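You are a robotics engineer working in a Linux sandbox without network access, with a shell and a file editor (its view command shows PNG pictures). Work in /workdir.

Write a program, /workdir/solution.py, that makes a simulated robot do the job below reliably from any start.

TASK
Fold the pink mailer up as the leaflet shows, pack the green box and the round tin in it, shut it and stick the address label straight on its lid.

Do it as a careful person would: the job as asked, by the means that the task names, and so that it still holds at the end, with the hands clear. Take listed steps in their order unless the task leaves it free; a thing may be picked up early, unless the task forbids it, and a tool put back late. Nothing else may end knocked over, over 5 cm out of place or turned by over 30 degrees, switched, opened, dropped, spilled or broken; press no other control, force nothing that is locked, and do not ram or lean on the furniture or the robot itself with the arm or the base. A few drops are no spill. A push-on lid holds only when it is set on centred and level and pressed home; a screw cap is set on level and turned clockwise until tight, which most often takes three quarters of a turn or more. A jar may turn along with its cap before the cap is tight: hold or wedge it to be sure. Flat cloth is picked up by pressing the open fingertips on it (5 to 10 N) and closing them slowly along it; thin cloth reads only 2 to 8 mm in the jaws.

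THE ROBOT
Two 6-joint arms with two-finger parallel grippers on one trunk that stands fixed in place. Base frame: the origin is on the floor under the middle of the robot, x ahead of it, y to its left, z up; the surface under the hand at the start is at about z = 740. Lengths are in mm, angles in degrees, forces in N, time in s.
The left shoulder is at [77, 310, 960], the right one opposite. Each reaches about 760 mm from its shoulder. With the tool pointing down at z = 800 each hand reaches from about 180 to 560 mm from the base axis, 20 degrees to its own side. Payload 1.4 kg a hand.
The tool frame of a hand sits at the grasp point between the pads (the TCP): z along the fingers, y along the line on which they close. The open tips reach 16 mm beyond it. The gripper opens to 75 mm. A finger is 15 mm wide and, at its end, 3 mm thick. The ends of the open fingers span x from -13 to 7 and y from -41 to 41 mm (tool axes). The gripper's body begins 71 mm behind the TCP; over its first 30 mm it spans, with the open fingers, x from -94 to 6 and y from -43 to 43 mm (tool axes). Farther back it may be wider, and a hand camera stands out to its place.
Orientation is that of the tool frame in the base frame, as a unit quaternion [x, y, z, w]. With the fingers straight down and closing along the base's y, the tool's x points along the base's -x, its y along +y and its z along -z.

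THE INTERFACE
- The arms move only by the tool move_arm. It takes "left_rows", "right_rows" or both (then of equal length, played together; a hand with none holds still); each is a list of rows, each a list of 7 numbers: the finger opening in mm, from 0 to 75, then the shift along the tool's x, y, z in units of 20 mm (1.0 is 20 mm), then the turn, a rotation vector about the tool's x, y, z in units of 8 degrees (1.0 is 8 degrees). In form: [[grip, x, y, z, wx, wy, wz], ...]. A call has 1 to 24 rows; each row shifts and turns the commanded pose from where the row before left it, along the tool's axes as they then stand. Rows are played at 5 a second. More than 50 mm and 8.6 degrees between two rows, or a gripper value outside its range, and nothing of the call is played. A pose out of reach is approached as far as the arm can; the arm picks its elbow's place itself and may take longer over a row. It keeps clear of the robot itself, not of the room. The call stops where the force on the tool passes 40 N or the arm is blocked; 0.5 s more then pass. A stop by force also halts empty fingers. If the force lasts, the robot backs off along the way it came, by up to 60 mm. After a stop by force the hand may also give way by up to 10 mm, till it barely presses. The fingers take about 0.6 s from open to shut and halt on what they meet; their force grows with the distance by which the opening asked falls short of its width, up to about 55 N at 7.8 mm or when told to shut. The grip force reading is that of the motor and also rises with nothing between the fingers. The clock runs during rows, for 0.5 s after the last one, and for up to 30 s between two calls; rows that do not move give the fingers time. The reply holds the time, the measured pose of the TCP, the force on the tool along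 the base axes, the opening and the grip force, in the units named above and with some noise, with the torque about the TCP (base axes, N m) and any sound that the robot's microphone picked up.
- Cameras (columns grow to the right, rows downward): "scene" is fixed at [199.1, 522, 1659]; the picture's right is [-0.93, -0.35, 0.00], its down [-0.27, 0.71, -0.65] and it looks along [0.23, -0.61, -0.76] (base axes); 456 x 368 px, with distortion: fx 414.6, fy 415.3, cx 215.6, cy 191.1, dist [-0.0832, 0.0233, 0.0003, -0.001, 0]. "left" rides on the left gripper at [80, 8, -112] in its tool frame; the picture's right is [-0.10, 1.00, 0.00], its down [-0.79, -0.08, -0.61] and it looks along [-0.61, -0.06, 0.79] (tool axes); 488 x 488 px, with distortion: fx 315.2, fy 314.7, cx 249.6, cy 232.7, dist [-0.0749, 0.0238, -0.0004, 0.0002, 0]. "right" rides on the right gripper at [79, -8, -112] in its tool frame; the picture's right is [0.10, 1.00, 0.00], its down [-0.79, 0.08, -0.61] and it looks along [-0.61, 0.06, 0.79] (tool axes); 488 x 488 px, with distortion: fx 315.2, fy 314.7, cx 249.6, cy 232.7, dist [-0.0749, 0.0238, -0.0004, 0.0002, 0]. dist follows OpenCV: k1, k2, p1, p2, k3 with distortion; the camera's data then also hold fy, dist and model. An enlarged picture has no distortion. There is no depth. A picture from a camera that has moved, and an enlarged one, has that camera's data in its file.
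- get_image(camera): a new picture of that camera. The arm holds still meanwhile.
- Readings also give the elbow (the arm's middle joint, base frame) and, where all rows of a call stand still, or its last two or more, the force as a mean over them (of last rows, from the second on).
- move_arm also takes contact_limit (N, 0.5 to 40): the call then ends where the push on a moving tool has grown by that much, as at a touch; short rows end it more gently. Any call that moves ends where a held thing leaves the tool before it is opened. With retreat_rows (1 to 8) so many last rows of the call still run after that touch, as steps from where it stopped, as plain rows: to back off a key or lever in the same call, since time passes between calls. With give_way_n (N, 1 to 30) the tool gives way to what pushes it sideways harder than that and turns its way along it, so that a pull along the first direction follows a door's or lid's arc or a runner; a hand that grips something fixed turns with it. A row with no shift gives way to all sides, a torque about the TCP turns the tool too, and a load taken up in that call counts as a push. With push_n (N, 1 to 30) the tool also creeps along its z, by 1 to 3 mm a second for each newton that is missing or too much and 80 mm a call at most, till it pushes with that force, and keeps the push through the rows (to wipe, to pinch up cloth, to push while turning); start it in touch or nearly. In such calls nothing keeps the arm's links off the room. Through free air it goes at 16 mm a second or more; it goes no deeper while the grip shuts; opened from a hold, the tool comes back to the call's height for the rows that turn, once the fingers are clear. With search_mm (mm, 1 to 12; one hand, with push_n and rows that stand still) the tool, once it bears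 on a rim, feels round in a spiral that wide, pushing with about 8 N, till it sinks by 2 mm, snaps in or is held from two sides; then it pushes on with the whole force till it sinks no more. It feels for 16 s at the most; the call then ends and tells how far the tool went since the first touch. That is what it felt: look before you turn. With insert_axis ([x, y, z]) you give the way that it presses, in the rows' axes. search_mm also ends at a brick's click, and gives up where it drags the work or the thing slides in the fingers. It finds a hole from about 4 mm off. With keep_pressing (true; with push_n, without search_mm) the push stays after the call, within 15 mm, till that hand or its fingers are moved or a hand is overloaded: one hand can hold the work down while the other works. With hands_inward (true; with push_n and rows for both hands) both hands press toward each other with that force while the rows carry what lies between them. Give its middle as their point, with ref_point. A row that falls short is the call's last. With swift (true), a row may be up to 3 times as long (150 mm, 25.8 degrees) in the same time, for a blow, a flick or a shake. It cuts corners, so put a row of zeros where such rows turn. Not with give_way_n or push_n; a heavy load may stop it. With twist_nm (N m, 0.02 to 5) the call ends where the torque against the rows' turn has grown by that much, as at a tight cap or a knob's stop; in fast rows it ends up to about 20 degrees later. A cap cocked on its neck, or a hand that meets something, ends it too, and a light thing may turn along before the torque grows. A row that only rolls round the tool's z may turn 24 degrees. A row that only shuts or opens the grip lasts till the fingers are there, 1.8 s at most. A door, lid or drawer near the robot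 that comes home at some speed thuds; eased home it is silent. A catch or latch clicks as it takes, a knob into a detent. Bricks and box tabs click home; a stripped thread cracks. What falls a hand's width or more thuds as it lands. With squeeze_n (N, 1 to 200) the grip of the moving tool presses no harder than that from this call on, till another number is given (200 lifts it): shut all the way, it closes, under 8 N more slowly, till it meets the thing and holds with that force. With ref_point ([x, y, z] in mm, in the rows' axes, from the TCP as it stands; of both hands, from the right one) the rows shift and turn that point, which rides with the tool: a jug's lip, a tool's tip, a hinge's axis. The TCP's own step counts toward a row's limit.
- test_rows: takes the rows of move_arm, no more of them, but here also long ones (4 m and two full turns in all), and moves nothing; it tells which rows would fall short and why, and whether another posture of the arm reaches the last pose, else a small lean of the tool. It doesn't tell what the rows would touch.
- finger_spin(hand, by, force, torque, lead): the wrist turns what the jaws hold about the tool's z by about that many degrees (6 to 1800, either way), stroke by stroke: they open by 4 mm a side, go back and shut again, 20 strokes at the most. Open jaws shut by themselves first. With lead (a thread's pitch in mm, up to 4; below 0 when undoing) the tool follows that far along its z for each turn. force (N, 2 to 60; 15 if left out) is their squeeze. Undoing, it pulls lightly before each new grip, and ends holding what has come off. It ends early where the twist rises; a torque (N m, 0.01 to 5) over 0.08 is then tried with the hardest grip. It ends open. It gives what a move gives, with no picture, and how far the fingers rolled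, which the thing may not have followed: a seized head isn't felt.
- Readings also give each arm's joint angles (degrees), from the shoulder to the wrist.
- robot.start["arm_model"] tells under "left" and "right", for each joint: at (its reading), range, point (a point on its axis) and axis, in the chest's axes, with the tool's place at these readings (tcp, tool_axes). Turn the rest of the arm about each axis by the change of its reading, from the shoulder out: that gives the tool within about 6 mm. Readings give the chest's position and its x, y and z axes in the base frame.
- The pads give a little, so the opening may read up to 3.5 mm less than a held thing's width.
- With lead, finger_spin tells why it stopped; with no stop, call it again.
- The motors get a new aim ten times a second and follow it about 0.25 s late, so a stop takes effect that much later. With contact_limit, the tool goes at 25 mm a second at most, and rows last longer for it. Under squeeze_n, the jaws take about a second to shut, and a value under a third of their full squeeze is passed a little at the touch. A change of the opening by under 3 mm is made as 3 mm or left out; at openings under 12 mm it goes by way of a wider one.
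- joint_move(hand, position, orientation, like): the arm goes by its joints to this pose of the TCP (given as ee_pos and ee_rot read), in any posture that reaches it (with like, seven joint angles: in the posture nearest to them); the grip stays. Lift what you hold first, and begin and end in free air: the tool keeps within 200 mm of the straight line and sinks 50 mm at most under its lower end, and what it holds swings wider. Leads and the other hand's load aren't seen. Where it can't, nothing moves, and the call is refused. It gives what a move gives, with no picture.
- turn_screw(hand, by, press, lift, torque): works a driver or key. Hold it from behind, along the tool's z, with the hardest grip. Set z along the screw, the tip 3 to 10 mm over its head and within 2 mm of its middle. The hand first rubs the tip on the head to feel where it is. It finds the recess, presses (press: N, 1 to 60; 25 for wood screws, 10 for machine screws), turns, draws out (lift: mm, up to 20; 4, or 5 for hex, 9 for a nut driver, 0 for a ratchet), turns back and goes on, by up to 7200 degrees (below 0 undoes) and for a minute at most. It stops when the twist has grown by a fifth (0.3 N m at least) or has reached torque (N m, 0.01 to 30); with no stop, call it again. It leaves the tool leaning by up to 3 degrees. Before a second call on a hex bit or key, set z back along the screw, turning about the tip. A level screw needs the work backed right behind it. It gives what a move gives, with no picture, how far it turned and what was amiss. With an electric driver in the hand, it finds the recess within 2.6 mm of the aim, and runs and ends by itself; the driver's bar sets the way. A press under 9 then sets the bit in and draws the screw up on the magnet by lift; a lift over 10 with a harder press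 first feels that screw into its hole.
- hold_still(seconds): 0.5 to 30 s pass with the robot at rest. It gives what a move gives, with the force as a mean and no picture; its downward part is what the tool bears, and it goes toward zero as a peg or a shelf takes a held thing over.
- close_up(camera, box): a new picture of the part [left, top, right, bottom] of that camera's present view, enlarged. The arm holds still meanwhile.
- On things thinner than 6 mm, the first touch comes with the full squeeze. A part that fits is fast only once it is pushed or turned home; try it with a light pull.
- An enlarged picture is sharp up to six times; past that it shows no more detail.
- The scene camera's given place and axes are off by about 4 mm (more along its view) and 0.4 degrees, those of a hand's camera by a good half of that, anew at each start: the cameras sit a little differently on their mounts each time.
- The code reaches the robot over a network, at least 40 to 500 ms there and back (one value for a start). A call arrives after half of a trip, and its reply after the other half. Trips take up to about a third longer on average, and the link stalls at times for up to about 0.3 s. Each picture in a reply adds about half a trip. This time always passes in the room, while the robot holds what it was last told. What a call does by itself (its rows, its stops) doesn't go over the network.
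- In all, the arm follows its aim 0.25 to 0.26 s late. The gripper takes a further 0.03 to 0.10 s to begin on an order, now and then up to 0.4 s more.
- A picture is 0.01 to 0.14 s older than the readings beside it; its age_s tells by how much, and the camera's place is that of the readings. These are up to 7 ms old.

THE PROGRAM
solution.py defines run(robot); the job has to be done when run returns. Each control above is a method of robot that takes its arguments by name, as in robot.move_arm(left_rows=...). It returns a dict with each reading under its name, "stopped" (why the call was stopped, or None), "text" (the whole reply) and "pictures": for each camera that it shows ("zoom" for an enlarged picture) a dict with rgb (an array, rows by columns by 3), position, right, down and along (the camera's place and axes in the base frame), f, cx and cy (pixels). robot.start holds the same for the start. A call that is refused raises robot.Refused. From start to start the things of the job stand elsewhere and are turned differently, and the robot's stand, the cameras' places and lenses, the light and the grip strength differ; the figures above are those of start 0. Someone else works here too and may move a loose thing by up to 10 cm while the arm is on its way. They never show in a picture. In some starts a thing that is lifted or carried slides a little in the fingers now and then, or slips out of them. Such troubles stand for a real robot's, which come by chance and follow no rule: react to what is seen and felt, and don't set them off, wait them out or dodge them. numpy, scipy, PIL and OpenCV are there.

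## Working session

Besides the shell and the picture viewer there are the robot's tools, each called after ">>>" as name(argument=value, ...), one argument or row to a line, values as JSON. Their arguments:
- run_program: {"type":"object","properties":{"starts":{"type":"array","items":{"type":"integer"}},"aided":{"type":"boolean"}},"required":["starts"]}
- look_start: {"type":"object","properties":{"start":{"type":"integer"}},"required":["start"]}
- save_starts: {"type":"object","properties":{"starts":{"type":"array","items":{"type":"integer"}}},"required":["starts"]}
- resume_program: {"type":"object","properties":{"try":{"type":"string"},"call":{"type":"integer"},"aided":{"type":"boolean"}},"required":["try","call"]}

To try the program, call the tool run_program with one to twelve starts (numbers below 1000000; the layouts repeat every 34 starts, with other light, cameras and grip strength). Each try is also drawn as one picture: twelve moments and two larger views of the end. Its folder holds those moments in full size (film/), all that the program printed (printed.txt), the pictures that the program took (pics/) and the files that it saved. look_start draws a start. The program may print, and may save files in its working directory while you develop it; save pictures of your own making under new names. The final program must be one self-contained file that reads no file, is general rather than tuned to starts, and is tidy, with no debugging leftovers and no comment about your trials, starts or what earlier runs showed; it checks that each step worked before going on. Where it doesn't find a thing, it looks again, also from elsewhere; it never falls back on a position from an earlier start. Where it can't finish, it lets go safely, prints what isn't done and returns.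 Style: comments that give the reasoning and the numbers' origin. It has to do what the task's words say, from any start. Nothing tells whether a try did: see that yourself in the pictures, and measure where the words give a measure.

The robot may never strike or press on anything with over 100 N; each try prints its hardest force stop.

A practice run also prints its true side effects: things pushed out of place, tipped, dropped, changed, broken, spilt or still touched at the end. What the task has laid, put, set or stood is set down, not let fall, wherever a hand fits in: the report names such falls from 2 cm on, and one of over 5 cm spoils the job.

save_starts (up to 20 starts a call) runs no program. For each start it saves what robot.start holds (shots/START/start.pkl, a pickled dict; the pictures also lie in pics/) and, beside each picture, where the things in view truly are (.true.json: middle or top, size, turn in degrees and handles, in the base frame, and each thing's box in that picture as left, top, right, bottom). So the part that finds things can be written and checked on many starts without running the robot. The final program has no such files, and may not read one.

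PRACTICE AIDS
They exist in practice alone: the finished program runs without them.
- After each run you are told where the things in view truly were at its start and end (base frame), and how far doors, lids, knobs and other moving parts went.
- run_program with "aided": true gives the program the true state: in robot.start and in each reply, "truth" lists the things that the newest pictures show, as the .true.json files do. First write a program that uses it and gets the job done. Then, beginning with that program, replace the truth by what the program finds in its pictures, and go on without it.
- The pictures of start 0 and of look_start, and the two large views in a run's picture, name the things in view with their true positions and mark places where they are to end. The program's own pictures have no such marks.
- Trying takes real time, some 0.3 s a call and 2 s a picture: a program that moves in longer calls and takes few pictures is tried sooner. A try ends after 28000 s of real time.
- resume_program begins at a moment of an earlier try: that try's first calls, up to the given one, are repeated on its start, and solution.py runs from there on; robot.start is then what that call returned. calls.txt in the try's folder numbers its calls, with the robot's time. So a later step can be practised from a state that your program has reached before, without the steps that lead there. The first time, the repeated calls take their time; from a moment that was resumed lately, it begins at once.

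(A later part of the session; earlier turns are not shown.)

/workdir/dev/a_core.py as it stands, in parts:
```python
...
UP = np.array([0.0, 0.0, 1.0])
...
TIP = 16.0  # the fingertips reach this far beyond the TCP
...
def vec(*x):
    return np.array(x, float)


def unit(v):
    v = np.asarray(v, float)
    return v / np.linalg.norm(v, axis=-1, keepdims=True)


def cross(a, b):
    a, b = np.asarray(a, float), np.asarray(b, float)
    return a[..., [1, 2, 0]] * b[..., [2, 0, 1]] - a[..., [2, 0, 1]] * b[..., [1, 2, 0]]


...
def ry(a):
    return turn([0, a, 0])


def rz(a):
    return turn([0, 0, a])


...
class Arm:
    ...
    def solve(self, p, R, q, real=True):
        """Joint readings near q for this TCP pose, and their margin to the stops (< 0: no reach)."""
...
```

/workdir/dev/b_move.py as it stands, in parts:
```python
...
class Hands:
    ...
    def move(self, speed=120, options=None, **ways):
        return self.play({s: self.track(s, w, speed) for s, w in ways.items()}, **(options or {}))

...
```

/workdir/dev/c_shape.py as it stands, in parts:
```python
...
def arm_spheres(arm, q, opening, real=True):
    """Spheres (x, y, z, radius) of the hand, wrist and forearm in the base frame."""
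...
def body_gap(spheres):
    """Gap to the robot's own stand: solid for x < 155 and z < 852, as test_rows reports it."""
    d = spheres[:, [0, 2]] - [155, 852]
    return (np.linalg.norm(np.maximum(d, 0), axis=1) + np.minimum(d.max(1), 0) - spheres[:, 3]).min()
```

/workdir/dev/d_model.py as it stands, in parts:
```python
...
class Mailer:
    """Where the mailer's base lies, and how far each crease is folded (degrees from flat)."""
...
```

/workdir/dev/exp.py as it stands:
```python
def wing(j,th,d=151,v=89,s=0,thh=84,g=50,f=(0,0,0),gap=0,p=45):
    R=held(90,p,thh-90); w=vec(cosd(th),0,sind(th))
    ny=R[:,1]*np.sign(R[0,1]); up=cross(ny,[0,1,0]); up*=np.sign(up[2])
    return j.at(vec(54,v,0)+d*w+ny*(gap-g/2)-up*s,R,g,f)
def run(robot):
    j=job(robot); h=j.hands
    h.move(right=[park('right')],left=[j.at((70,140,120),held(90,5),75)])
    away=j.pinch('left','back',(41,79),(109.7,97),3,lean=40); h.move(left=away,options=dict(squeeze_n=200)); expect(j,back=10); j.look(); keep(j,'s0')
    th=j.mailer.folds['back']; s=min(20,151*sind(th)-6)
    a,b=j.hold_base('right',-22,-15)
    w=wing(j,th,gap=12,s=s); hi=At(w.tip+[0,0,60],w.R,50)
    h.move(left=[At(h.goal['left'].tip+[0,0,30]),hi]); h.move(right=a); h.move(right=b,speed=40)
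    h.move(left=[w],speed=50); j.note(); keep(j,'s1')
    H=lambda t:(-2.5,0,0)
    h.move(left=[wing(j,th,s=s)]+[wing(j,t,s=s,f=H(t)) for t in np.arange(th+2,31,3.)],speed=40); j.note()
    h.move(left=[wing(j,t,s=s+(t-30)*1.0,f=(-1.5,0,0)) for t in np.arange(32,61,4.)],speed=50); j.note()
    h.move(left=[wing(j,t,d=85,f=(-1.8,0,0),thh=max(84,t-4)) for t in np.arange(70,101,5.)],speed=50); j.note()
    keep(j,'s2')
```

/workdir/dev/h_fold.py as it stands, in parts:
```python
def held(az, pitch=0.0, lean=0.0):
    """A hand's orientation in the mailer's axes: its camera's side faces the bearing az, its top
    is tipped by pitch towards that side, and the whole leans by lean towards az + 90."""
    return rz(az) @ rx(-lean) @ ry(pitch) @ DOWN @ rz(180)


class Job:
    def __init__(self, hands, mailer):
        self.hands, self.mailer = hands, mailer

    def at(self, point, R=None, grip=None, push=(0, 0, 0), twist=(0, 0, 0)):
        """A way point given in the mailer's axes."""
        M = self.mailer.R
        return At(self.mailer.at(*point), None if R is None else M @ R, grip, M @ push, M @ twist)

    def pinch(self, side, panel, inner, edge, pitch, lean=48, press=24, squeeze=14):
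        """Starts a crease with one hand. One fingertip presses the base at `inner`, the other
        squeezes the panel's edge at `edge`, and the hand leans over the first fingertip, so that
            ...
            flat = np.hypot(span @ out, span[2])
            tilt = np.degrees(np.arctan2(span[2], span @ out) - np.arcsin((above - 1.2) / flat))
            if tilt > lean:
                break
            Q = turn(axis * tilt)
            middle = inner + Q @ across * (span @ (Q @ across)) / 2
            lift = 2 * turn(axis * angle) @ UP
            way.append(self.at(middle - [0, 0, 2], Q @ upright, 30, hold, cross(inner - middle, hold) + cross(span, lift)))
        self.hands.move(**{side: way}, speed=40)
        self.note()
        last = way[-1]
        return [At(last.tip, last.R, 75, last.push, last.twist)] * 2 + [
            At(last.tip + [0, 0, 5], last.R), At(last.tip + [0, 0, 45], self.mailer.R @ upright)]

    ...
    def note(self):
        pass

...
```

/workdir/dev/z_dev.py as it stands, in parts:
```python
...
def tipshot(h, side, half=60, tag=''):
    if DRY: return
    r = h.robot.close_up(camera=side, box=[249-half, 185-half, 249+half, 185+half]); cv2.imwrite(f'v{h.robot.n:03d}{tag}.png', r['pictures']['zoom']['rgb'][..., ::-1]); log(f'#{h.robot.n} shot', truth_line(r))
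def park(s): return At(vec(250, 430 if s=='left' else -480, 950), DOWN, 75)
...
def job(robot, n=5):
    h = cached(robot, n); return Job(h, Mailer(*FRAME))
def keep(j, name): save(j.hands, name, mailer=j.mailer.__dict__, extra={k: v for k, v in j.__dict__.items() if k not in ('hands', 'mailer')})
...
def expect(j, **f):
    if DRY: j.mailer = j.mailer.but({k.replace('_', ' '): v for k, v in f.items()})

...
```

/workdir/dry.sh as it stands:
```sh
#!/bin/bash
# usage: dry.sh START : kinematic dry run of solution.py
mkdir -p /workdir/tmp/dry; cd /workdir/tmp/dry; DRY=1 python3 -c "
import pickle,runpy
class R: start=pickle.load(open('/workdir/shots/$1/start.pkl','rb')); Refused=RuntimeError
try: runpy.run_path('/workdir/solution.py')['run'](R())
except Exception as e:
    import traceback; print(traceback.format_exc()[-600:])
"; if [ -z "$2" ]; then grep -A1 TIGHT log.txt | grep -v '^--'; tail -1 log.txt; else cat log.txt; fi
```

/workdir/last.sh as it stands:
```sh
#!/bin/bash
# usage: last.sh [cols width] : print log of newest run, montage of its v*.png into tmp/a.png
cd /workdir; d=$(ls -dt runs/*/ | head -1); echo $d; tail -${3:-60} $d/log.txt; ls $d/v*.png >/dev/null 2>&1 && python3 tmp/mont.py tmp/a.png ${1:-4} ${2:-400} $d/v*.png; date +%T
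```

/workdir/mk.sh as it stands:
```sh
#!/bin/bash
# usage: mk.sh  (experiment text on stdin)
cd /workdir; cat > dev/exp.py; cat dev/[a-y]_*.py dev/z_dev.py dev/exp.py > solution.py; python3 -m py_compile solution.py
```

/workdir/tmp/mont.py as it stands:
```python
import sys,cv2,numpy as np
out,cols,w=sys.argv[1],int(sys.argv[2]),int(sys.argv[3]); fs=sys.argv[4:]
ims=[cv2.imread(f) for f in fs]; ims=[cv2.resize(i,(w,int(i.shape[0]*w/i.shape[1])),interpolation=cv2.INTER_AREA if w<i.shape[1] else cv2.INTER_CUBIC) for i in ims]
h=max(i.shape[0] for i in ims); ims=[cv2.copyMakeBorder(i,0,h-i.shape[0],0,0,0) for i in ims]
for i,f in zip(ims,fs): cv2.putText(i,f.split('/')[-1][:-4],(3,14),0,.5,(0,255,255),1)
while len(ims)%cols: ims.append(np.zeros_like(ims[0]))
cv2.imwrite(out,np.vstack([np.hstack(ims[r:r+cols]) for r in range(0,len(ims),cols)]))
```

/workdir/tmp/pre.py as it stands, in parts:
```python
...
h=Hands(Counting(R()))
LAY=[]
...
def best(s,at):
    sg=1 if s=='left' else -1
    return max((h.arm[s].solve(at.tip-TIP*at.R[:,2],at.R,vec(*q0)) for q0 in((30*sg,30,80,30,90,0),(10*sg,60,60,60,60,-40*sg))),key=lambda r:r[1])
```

View /workdir/tmp/a.png

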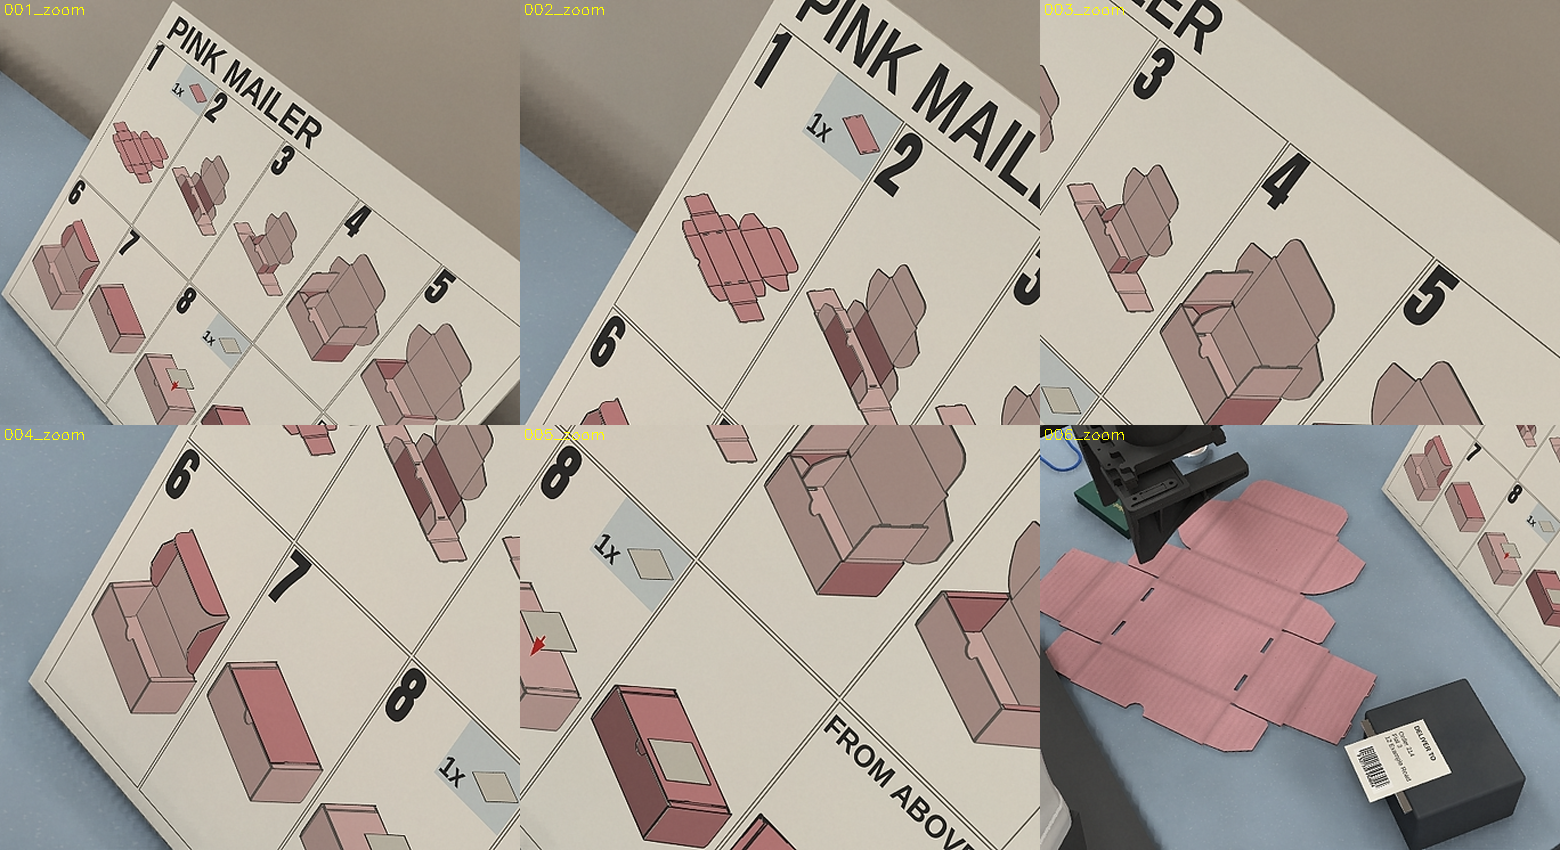

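```bash
cd /workdir && cat tmp/maps.py tmp/pre.py; python3 -c "
from PIL import Image
for k in range(3): print(Image.open(f'tmp/m{k}.png').size)"
```

```text
for f in('base0','kin0','vis0'): exec(open(f'dev/{f}.py').read())
import json
outs=[]
for i in range(34):
    st=pickle.load(open(f'shots/{i}/start.pkl','rb')); p=st['pictures']['scene']; C,c=cam(p)
    T={}
    for cc in ['scene','left','right']:
        for t in json.load(open(f'shots/{i}/pics/000_{cc}.true.json'))['things']: T[t['name']]=t
    S=.3; Y,X=np.meshgrid(np.arange(500,-500,-1/S),np.arange(850,50,-1/S)); m=proj(p,C,c,np.stack([X,Y,0*X+741],-1)).astype('f4')
    im=cv2.remap(p['rgb'],m[...,0],m[...,1],cv2.INTER_LINEAR)
    px=lambda P:np.c_[(500-P[:,1])*S,(850-P[:,0])*S].astype('i4')
    t=T['pink mailer']; cv2.polylines(im,[px(OUT@rz(t['yaw']+90)[:2,:2].T+t['centre'][:2])],True,(255,0,0))
    sq=np.array([[1,1],[1,-1],[-1,-1],[-1,1]])/2
    for n in('green box','round tin'):
        t=T[n]; cv2.polylines(im,[px((sq*t['size'][:2])@rz(t['yaw'])[:2,:2].T+t['centre'][:2])],True,(0,255,0))
    t=T['address label']; cv2.polylines(im,[px((sq*[120,118]+[0,43])@rz(t['yaw'])[:2,:2].T+t['centre'][:2])],True,(255,255,0))
    for x in(200,400,600): cv2.line(im,(0,int((850-x)*S)),(12,int((850-x)*S)),(0,255,255))
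    cv2.putText(im,str(i),(3,14),0,.5,(255,255,0),1); outs.append(im)
while len(outs)%6: outs.append(0*im)
cv2.imwrite('tmp/a.png',np.vstack([np.hstack(outs[i:i+6]) for i in range(0,len(outs),6)])[...,::-1])
import os; os.environ['DRY']='1'; os.chdir('/workdir/tmp/dry')
exec(open('/workdir/solution.py').read())
st=pickle.load(open('/workdir/shots/5/start.pkl','rb'))
class R: start=st; Refused=RuntimeError
h=Hands(Counting(R()))
LAY=[]
for i in range(34):
    T_={}
    for cc in ['scene','left','right']:
        for t in json.load(open(f'/workdir/shots/{i}/pics/000_{cc}.true.json'))['things']: T_[t['name']]=t
    t=T_['pink mailer']; LAY.append((*t['centre'][:2],t['yaw']+90))
def best(s,at):
    sg=1 if s=='left' else -1
    return max((h.arm[s].solve(at.tip-TIP*at.R[:,2],at.R,vec(*q0)) for q0 in((30*sg,30,80,30,90,0),(10*sg,60,60,60,60,-40*sg))),key=lambda r:r[1])
(1824, 1104)
(1824, 1104)
(1824, 1104)
```

View /workdir/tmp/m0.png

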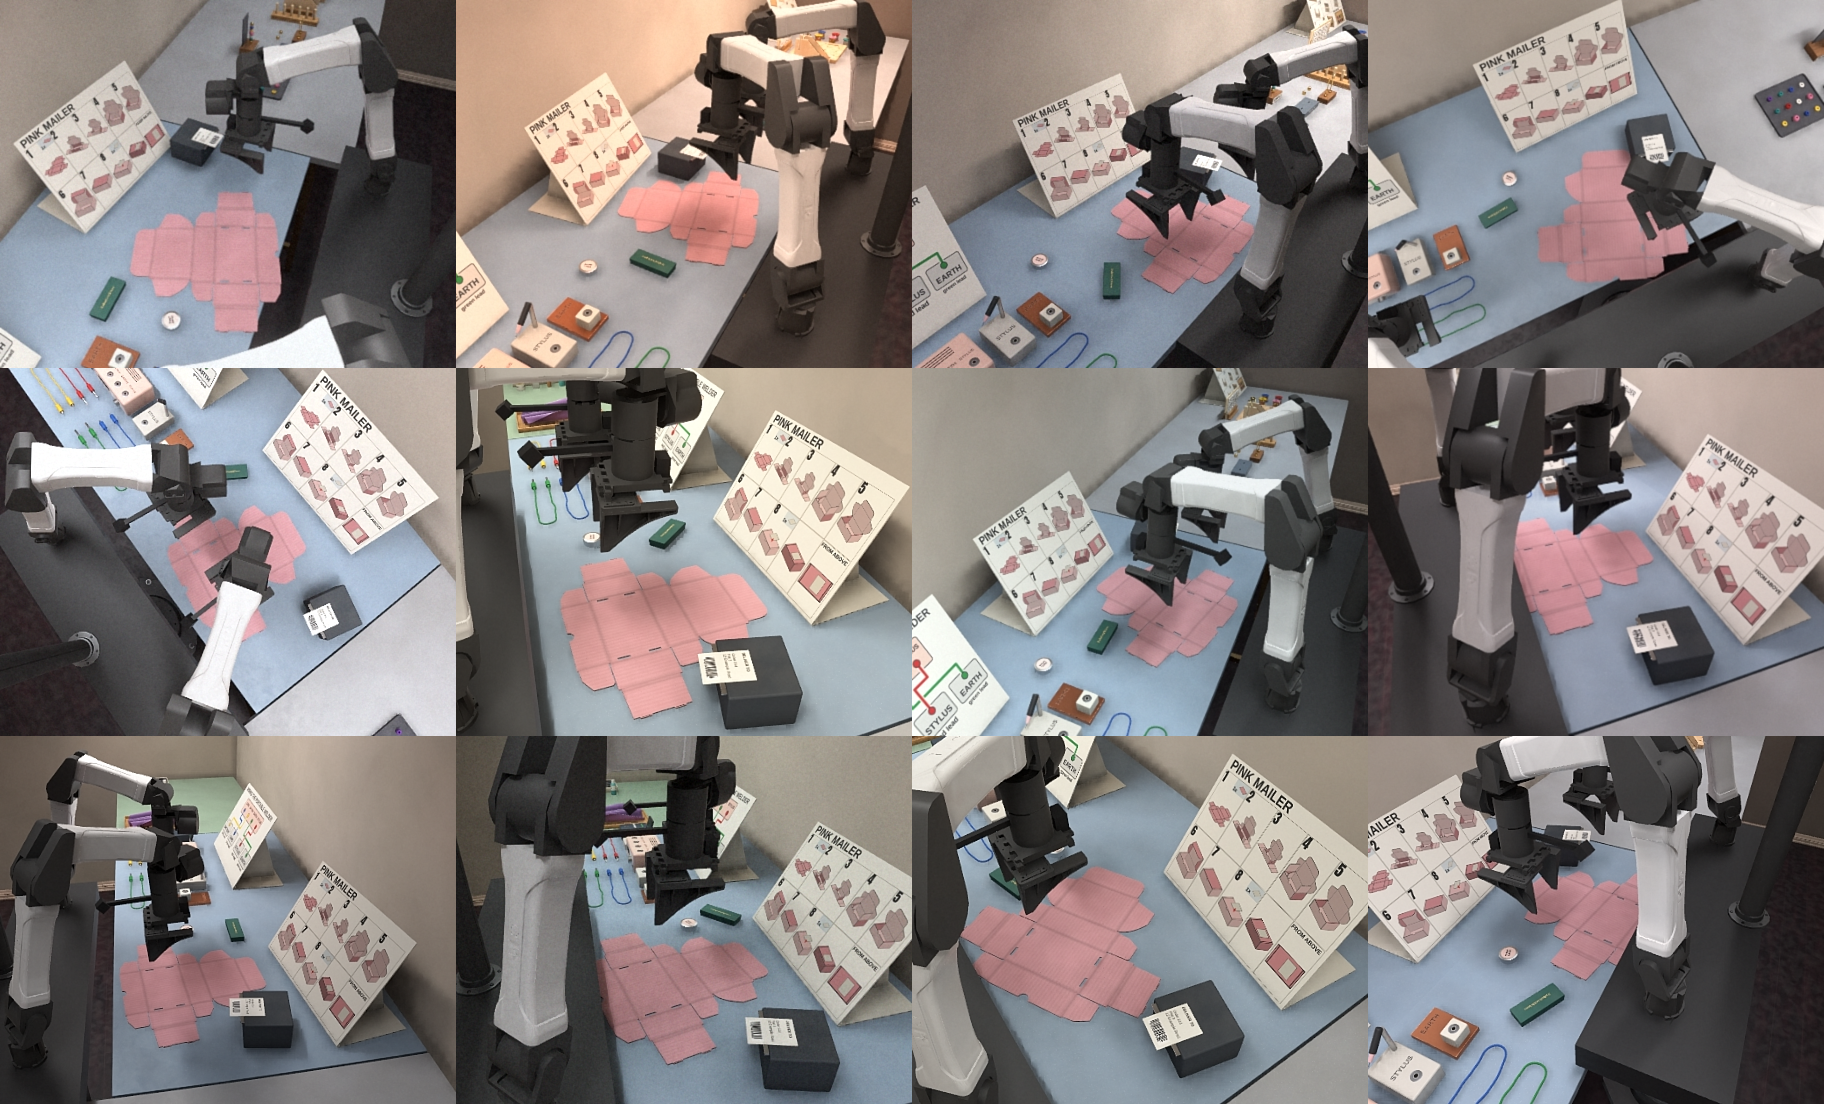

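```bash
cd /workdir && python3 tmp/maps.py
```

```text
(no output)
```

View /workdir/tmp/a.png

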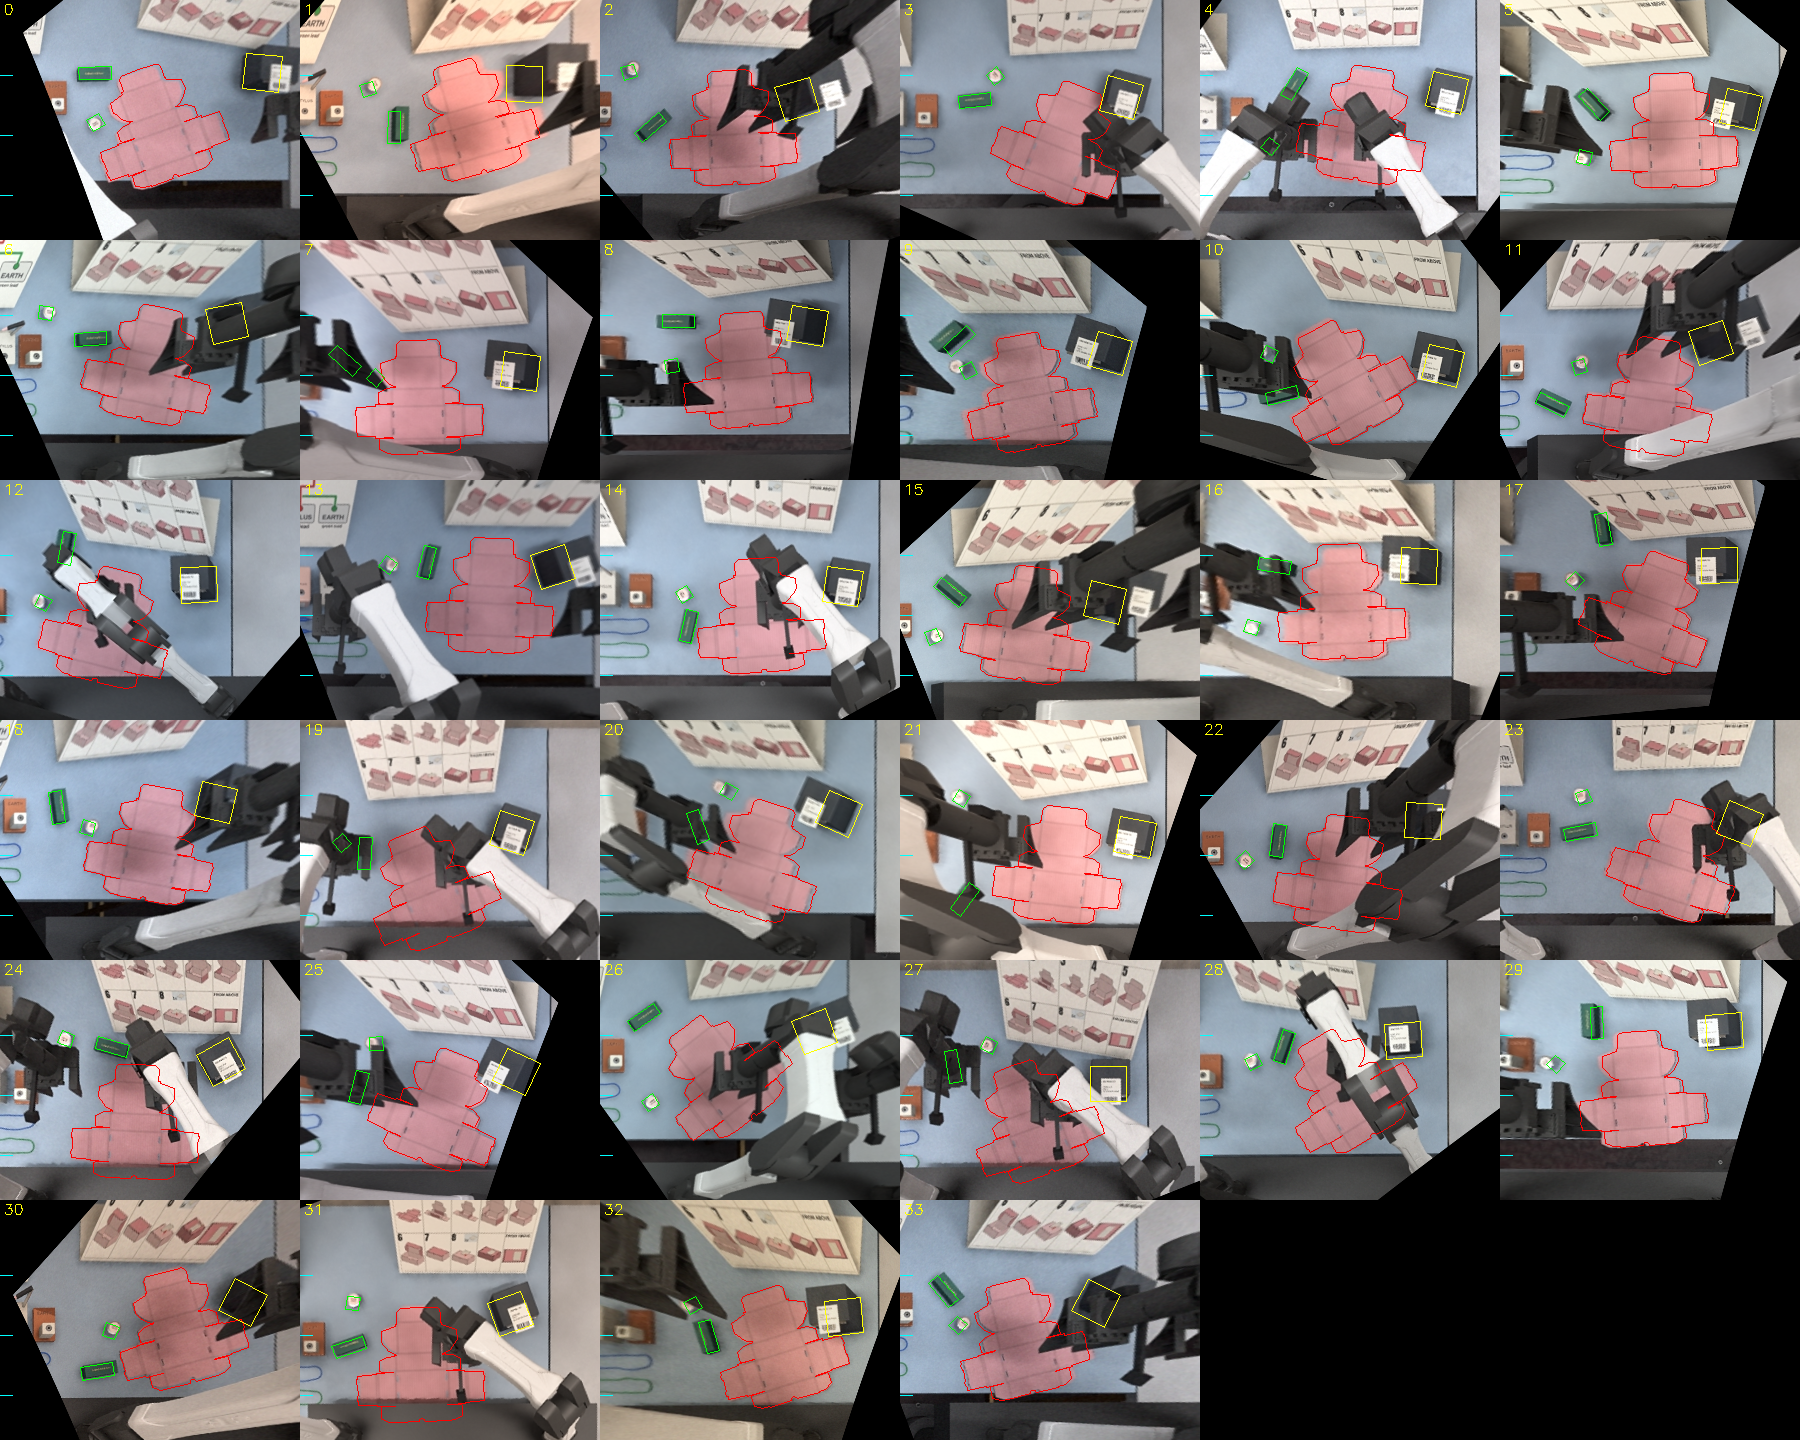

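```bash
cd /workdir && python3 - <<'E'
import re
s=open('dev/h_fold.py').read()
s=s.replace("""        self.hands.move(**{side: way}, speed=40)
        self.note()
        last = way[-1]""","""        for first in range(0, len(way), self.chunk):
            self.hands.move(**{side: way[first:first + self.chunk]}, speed=40)
            self.note()
        last = way[-1]""")
s=s.replace("class Job:\n","class Job:\n    chunk = 99\n\n")
open('dev/h_fold.py','w').write(s)
E
./mk.sh <<'E'
def run(robot):
    j=job(robot); h=j.hands; j.chunk=3
    h.move(right=[park('right')],left=[j.at((70,140,120),held(90,5),75)])
    for k in range(3):
        away=j.pinch('left','back',(41,79),(109.7,97),3,lean=40); tipshot(h,'left',70); h.move(left=away,options=dict(squeeze_n=200)); expect(j,back=10+5*k); j.look(); keep(j,f's{k}')
E
./dry.sh 5
```

```text
SAVED s2 call 26
```

>>> run_program(
  starts=[5],
  aided=true,
)

```text
start 5: the program ran to its end; ended at 69 s after 46 calls; force stops 0; side effects: none; picture: runs/030_start5/film.png
truly, at the start (base frame, mm): pink mailer middle [338.0, -79.0, 741.0], turned -88.0 degrees; green box middle [502.0, 187.0, 749.0], turned -137.0 degrees; pink mailer inside top [342.0, -79.0, 743.0], turned -88.0 degrees; round tin middle [325.0, 218.0, 748.0], turned -100.0 degrees; address label middle [443.0, -295.0, 815.0], turned -103.0 degrees; pink mailer left front ear middle [252.0, 26.0, 741.0], turned to -0.0 degrees (shut 90.0, open 0.0); pink mailer left wall top middle [332.0, 70.0, 741.0], turned to 0.0 degrees (shut 90.0, open 0.0); pink mailer left inner wall middle [331.0, 102.0, 741.0], turned to 0.0 degrees (shut 90.0, open 0.0); pink mailer left outer wall middle [333.0, 38.0, 741.0], turned to -0.0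 degrees (shut 90.0, open 0.0); pink mailer right front ear middle [260.0, -191.0, 741.0], turned to -0.0 degrees (shut 90.0, open 0.0); pink mailer right outer wall middle [342.0, -197.0, 741.0], turned to -0.0 degrees (shut 90.0, open 0.0); pink mailer front wall middle [255.0, -82.0, 741.0], turned to 0.0 degrees (shut 90.0, open 0.0); pink mailer right wall top middle [343.0, -229.0, 741.0], turned to 0.0 degrees (shut 90.0, open 0.0); pink mailer left back ear middle [415.0, 32.0, 741.0], turned to 0.0 degrees (shut 90.0, open 0.0); pink mailer right inner wall middle [344.0, -261.0, 741.0], turned to 0.0 degrees (shut 90.0, open 0.0); pink mailer right back ear middle [423.0, -185.0, 741.0], turned to 0.0 degrees (shut 90.0, open 0.0)
truly, at the end (base frame, mm): pink mailer middle [327.0, -97.0, 742.0], turned -75.0 degrees; green box middle [502.0, 187.0, 749.0], turned -137.0 degrees; pink mailer inside top [331.0, -95.0, 743.0], turned -75.0 degrees; round tin middle [325.0, 218.0, 748.0], turned -100.0 degrees; address label middle [443.0, -295.0, 815.0], turned -103.0 degrees; pink mailer left back ear middle [375.0, 29.0, 752.0], turned to 10.6 degrees (shut 90.0, open 0.0); pink mailer left lid wing middle [457.0, 41.0, 767.0], turned to -1.2 degrees (shut 90.0, open 0.0); pink mailer back wall middle [406.0, -75.0, 748.0], turned to 13.6 degrees (shut 90.0, open 0.0); pink mailer left outer wall middle [296.0, 17.0, 742.0], turned to 0.0 degrees (shut 90.0, open 0.0); pink mailer left wall top middle [287.0, 48.0, 742.0], turned to 0.2 degrees (shut 90.0, open 0.0); pink mailer lid middle [483.0, -53.0, 767.0], turned to -0.6 degrees (shut 90.0, open 0.0); pink mailer left inner wall middle [279.0, 79.0, 742.0], turned to 0.1 degrees (shut 90.0, open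 0.0); pink mailer left front ear middle [219.0, -14.0, 742.0], turned to 1.4 degrees (shut 90.0, open 0.0); pink mailer tuck flap middle [556.0, -33.0, 785.0], turned to -0.0 degrees (shut 90.0, open 0.0); pink mailer front wall middle [247.0, -119.0, 742.0], turned to 0.1 degrees (shut 90.0, open 0.0); pink mailer right back ear middle [434.0, -180.0, 748.0], turned to -0.0 degrees (shut 90.0, open 0.0)
truly, parts that move: pink mailer left front ear turns from 90 (shut) to 0 (open) degrees: -0 at the start, -0 to 1.4 on the way, 1.4 at the end; pink mailer left wall top turns from 90 (shut) to 0 (open) degrees: 0 at the start, 0 to 0.2 on the way, 0.2 at the end; pink mailer left inner wall turns from 90 (shut) to 0 (open) degrees: 0 at the start, 0 to 0.1 on the way, 0.1 at the end; pink mailer left outer wall turns from 90 (shut) to 0 (open) degrees: -0 at the start, -0 to 0.6 on the way, 0 at the end; pink mailer right front ear turns from 90 (shut) to 0 (open) degrees: -0 at the start, -0 to -0 on the way, -0 at the end; pink mailer right outer wall turns from 90 (shut) to 0 (open) degrees: -0 at the start, -0 to -0 on the way, -0 at the end; pink mailer front wall turns from 90 (shut) to 0 (open) degrees: 0 at the start, 0 to 0.1 on the way, 0.1 at the end; pink mailer right wall top turns from 90 (shut) to 0 (open) degrees: 0 at the start, 0 to 0 on the way, 0 at the end
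```

```bash
cd /workdir && ./last.sh 6 300 70
```

```text
runs/030_start5/
#3 5.1 R at [-103.2 -394.2  208.9] d [ 0.1  2.9 -1.1] r [ 0.3 -0.2  0.3] F [-2.6  2.5 -3.1] w 75.0 g 0.1 
#3 5.1 L at [ 71.1 140.9 121.8] d [1.1 0.9 1.8] r [ 0.1 -0.2  0.1] F [-3.3  2.4  0. ] w 75.0 g 0.0 
#4 6.9 L at [77.4 88.3 13.7] d [ 0.2 -0.2  2.9] r [-0.5 -0.1  0. ] F [-3.2  4.2  1.7] w 75.0 g 0.0 
#5 10.0 L at [77.5 88.  -3. ] d [ 0.2 -0.5 -0.8] r [-0.3  0.2  0.1] F [-3.2  3.1 23. ] w 74.9 g 0.0 
#6 16.2 L at [74.7 86.5 -3.1] d [-2.5 -2.  -0.9] r [-0.4  0.4  0. ] F [-0.6  1.  23. ] w 70.6 g 8.3 
#7 17.9 L at [73.4 86.3  2.1] d [-1.5 -1.6 -2.9] r [-0.2  0.5 -0.2] F [ 1.9 -1.9 22.3] w 70.1 g 13.1 
#8   >> M[338.0, -79.0, 741.0] 2.0 tilt 0 Lbe=9 B=6
#9 19.3 L at [70.1 86.4  7.1] d [-3.3 -1.4 -3.5] r [-0.2  1.  -0.9] F [ 2.6 -2.4 22.3] w 69.3 g 9.6 
#10   >> M[338.0, -79.0, 741.0] 2.0 tilt 0 Lbe=20 B=14
#11 21.2 L at [66.2 86.4 11.3] d [-4.4 -1.3 -4.4] r [ 0.1  1.4 -1.2] F [ 1.4 -0.7 21.3] w 66.3 g 8.5 
#12   >> M[338.0, -79.0, 742.0] 2.0 tilt 0 Lbe=26 B=25
#13 22.5 L at [62.8 87.5 15.4] d [-4.2 -0.  -4.8] r [ 0.2  2.  -1.1] F [ 3.2 -2.5 19. ] w 63.8 g 11.6 
#14   >> M[338.0, -79.0, 742.0] 2.0 tilt 0 Lbe=27 B=36
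#15 shot M[338.0, -79.0, 742.0] 2.0 tilt 0 Lbe=27 B=36
#16 27.3 L at [66.7 86.8 66. ] d [-0.2 -0.7  0.8] r [-0.1 -0.5 -0.1] F [-4.9  4.7 -0.2] w 75.0 g 0.1 
#17   >> M[335.0, -81.0, 742.0] 3.0 tilt 0 Lbe=9 B=8 lid=-1
SAVED s0 call 17
#18 28.9 L at [77.6 87.5 15.4] d [ 0.3 -1.1  4.6] r [ 0.1 -0.2 -0.4] F [-3.6  2.1  1.6] w 75.0 g 0.0 
#19 32.1 L at [75.2 86.4 -3.1] d [-2.1 -2.1 -0.9] r [-0.  -0.1 -0.4] F [-4.4  3.6 23. ] w 74.9 g 0.0 
#20 38.3 L at [74.6 85.9 -3.2] d [-2.6 -2.7 -1. ] r [-0.3  0.3 -0.4] F [-0.2  0.5 23. ] w 71.5 g 12.2 
#21 40.1 L at [81.5 85.1  2.2] d [ 7.1 -2.8 -2.7] r [-0.7 -1.9  0. ] F [ 2.1 -1.8 21.2] w 54.6 g 3.4 
#22   >> M[334.0, -81.0, 742.0] 3.0 tilt 0 Lbe=11 Lw=-1 B=12 lid=-1
#23 41.5 L at [77.3 84.4  6.6] d [ 4.5 -3.4 -3.8] r [-0.6 -0.9 -0.3] F [ 3.9 -4.2 18.6] w 52.6 g 14.4 
#24   >> M[335.0, -81.0, 742.0] 3.0 tilt 0 Lbe=12 Lw=-1 B=21 lid=-1
#25 42.9 L at [72.5 89.3  8.9] d [ 2.5  1.7 -6.5] r [ 0.5  0.  -0.6] F [ 4.6 -3.9 18.6] w 51.9 g 10.5 
#26   >> M[342.0, -84.0, 742.0] 8.0 tilt 0 Lbe=14 Lw=-1 B=29 lid=-1
#27 44.3 L at [68.3 88.9 12.4] d [ 2.   1.6 -7.3] r [ 0.6  0.6 -0.6] F [ 3.8 -1.3 19.2] w 51.7 g 10.0 
#28   >> M[343.0, -85.0, 742.0] 9.0 tilt 0 Lbe=15 Lw=-1 B=38 lid=-1
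#29 shot M[343.0, -85.0, 742.0] 9.0 tilt 0 Lbe=15 Lw=-1 B=38 lid=-1
#30 49.2 L at [66.2 86.8 66. ] d [-0.2 -0.6  1.4] r [-0.2 -0.6 -0.1] F [-6.1  5.5 -0.5] w 74.8 g 0.1 
#31   >> M[337.0, -90.0, 742.0] 14.0 tilt 0 Lbe=10 Lw=-1 B=10 lid=-1
SAVED s1 call 31
#32 50.8 L at [77.4 86.7 15.6] d [ 0.1 -2.   4.8] r [-0.4 -0.2 -0.4] F [-2.5  3.3  2.4] w 74.8 g 0.0 
#33 53.8 L at [74.9 87.  -3.1] d [-2.3 -1.6 -0.9] r [-0.3  0.4 -0.2] F [ 2.3 -4.  23.2] w 74.9 g 1.1 
    ! stopped in row 3 (left hand): the held thing left the tool; the commanded pose is now the measured one
#34 55.8 L at [76.8 86.4  3.5] d [-0.4 -2.2  5.7] r [-0.4 -0.2  0. ] F [ 0.  -1.6  1. ] w 55.4 g 0.6 stopped in row 3 (left hand): the held thing left the tool; the commanded pose is now the measured one
#36 59.7 L at [75.2 87.9  4.5] d [ 0.9  0.  -0.3] r [ 0.2 -0.1 -0. ] F [ 3.7 -5.1 22.2] w 43.2 g 10.9 
#37   >> M[330.0, -95.0, 742.0] 14.0 tilt 0 Lbe=9 Lw=-2 B=18 lid=-1
#38 61.1 L at [72.1 87.6  9.4] d [-0.4 -0.1 -0.9] r [-0.   0.4 -0.1] F [ 1.8 -2.5 23.7] w 43.2 g 10.8 
#39   >> M[330.0, -95.0, 742.0] 14.0 tilt 0 Lbe=8 Lw=-2 B=28 lid=-1
#40 62.6 L at [67.8 87.7 13.6] d [-2.   0.1 -1.6] r [ 0.1  0.6 -0.1] F [ 0.9 -1.9 24.4] w 43.2 g 11.0 
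#41   >> M[330.0, -95.0, 742.0] 14.0 tilt 0 Lbe=9 Lw=-2 B=38 lid=-1
#42 64.0 L at [64.1 86.7 17.8] d [-2.  -0.5 -1.7] r [-0.1  1.2 -0.2] F [ 1.  -0.9 23.5] w 43.2 g 10.9 
#43   >> M[330.0, -95.0, 742.0] 14.0 tilt 0 Lbe=9 Lw=-2 B=47 lid=-1
#44 shot M[330.0, -95.0, 742.0] 14.0 tilt 0 Lbe=9 Lw=-2 B=47 lid=-1
#45 68.8 L at [66.7 86.9 66.8] d [ 0.6 -0.4  2.3] r [-0.3 -0.2  0.3] F [-4.7  7.2  0. ] w 75.0 g 0.1 
#46   >> M[327.0, -97.0, 742.0] 15.0 tilt 0 Lbe=11 Lw=-1 B=14 Lfe=1
SAVED s2 call 46
13:02:36
```

View /workdir/tmp/a.png

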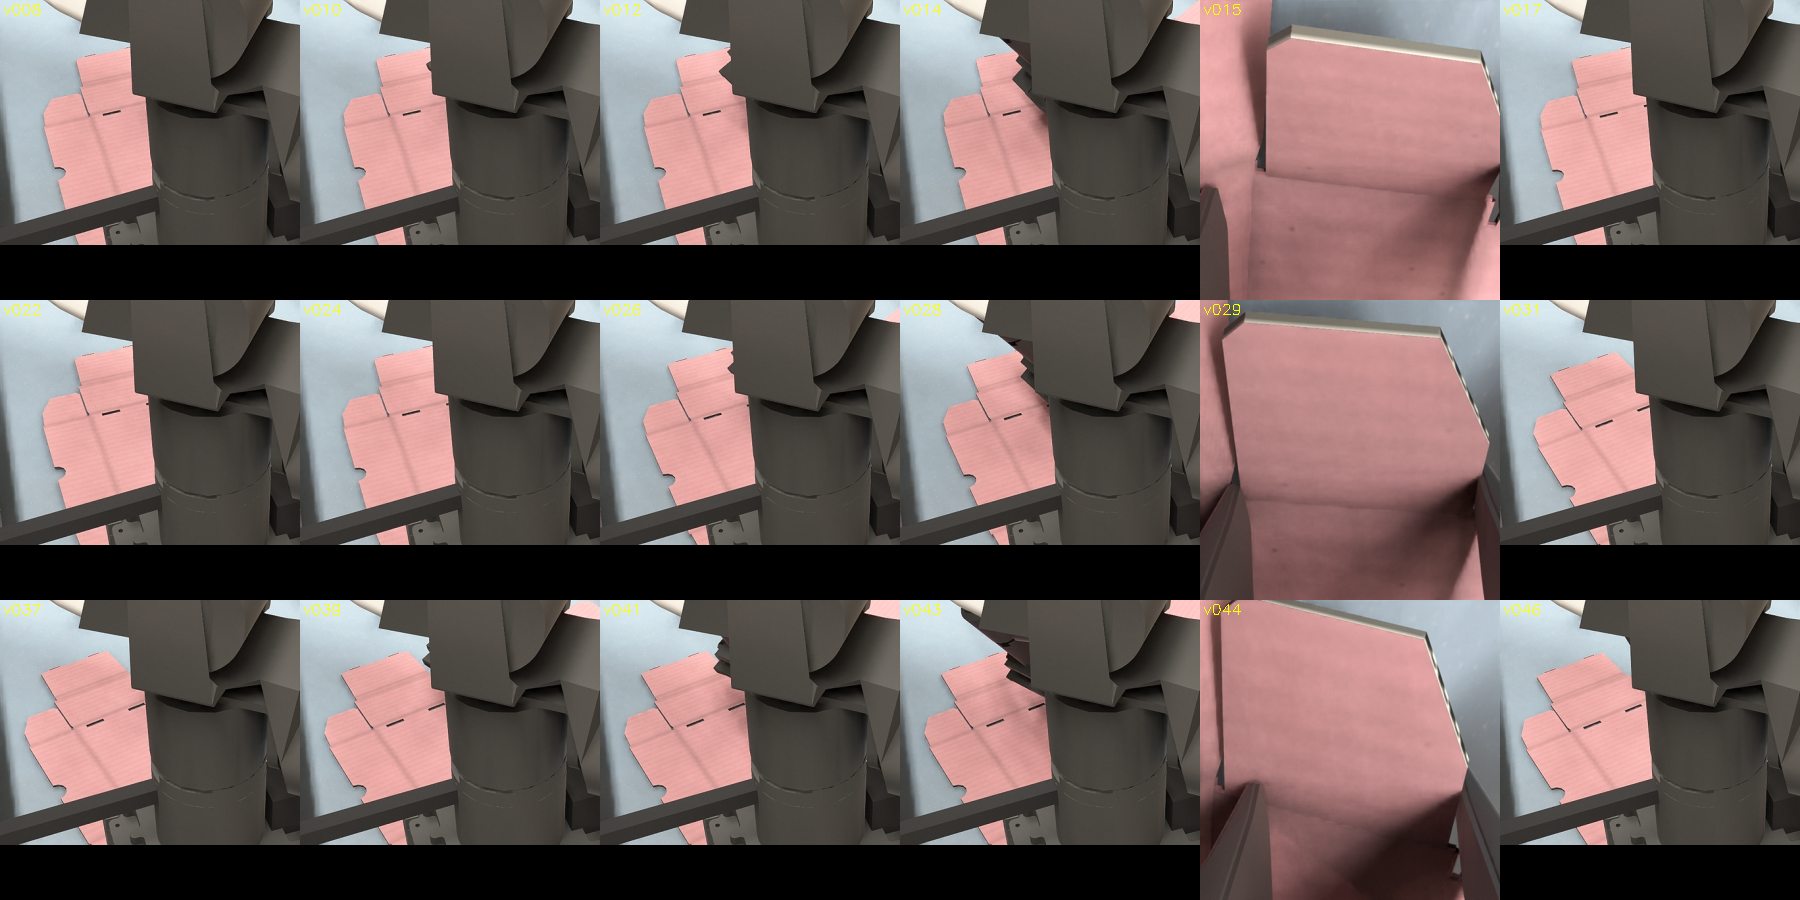

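```bash
cd /workdir && cat > tmp/t.py <<'E'
exec(open('/workdir/tmp/pre.py').read())
def ok(side,at,q=None):
    q,m=best(side,at) if q is None else h.arm[side].solve(at.tip-TIP*at.R[:,2],at.R,q)
    S=arm_spheres(h.arm[side],q,at.grip)
    return q,m,body_gap(S)
for i,(x,y,a) in enumerate(LAY):
    j=Job(h,Mailer((x,y,740),rz(a))); out=[]
    for side,s in (('left',1),('right',-1)):
      for pitch in (3,25):
        q=None; last=-1
        for lean in range(0,75,4):
            Q=ry(-lean); across=unit(vec(68.7,18*s,0)); xx=cross(UP,across)*s
            R=Q@held(np.degrees(np.arctan2(xx[1],xx[0])),pitch)
            at=j.at(vec(41,79*s,2.8)+Q@across*35,R,70)
            q,m,b=ok(side,at,q)
            if m<2 or b<14: why='J' if m<2 else 'B'; break
            last=lean
        out.append(f'{last}{why}')
    print(i,x,y,a,*out)
E
python3 tmp/t.py
```

```text
Traceback (most recent call last):
  File "/workdir/tmp/t.py", line 18, in <module>
    out.append(f'{last}{why}')
                        ^^^
NameError: name 'why' is not defined
```

```bash
cd /workdir && sed -i "s/q=None; last=-1/q=None; last=-1; why=''/" tmp/t.py && python3 tmp/t.py
```

```text
0 363.0 -50.0 19.0 72 60B 64J 56J
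1 381.0 -84.0 16.0 72 60B 64J 60J
2 346.0 55.0 3.0 64B 52J 68B 60J
3 308.0 -15.0 -21.0 64B 56J 52B 48B
4 359.0 -36.0 -9.0 68B 60J 68B 56J
5 338.0 -79.0 2.0 68B 56B 64J 52J
6 361.0 15.0 -12.0 68J 56J 72 56B
7 248.0 101.0 1.0 48B 32J 48B 44B
8 341.0 7.0 5.0 68B 56J 64B 56J
9 269.0 58.0 11.0 44B 44B 56B 52B
10 318.0 -14.0 29.0 48B 48B 64J 56J
11 254.0 8.0 -9.0 52B 48J 40B 40B
12 287.0 158.0 -14.0 52J 48J 52B 44B
13 387.0 -132.0 -2.0 -1J 72 64J 52J
14 321.0 -39.0 4.0 64B 56B 64B 52J
15 292.0 85.0 -9.0 60J 48J 56B 48B
16 367.0 27.0 2.0 68B 56J 72 60J
17 341.0 26.0 -20.0 64J 56J 68B 56B
18 361.0 5.0 -10.0 68B 56J 68B 56B
19 223.0 42.0 22.0 8B -1B 48B 48B
20 311.0 -7.0 -17.0 64B 56J 60B 48B
21 291.0 -22.0 -6.0 56B 52B 56B 48B
22 263.0 41.0 -8.0 52B 48J 48B 44B
23 313.0 -69.0 -18.0 64B 60J 60B 48B
24 232.0 50.0 -2.0 44B 40J 40B 40B
25 285.0 62.0 -21.0 60J 52J 40B 44B
26 415.0 54.0 38.0 72 64B -1J -1J
27 245.0 32.0 20.0 20B 12B 52B 52J
28 358.0 -22.0 31.0 72 56B 68J 64J
29 343.0 20.0 4.0 68B 56J 68B 56J
30 350.0 -115.0 15.0 72 60B 60J 56J
31 222.0 97.0 2.0 36B 24J 40B 40B
32 291.0 -116.0 17.0 48B 44B 56J 48J
33 314.0 82.0 14.0 60B 48J 64B 56B
```

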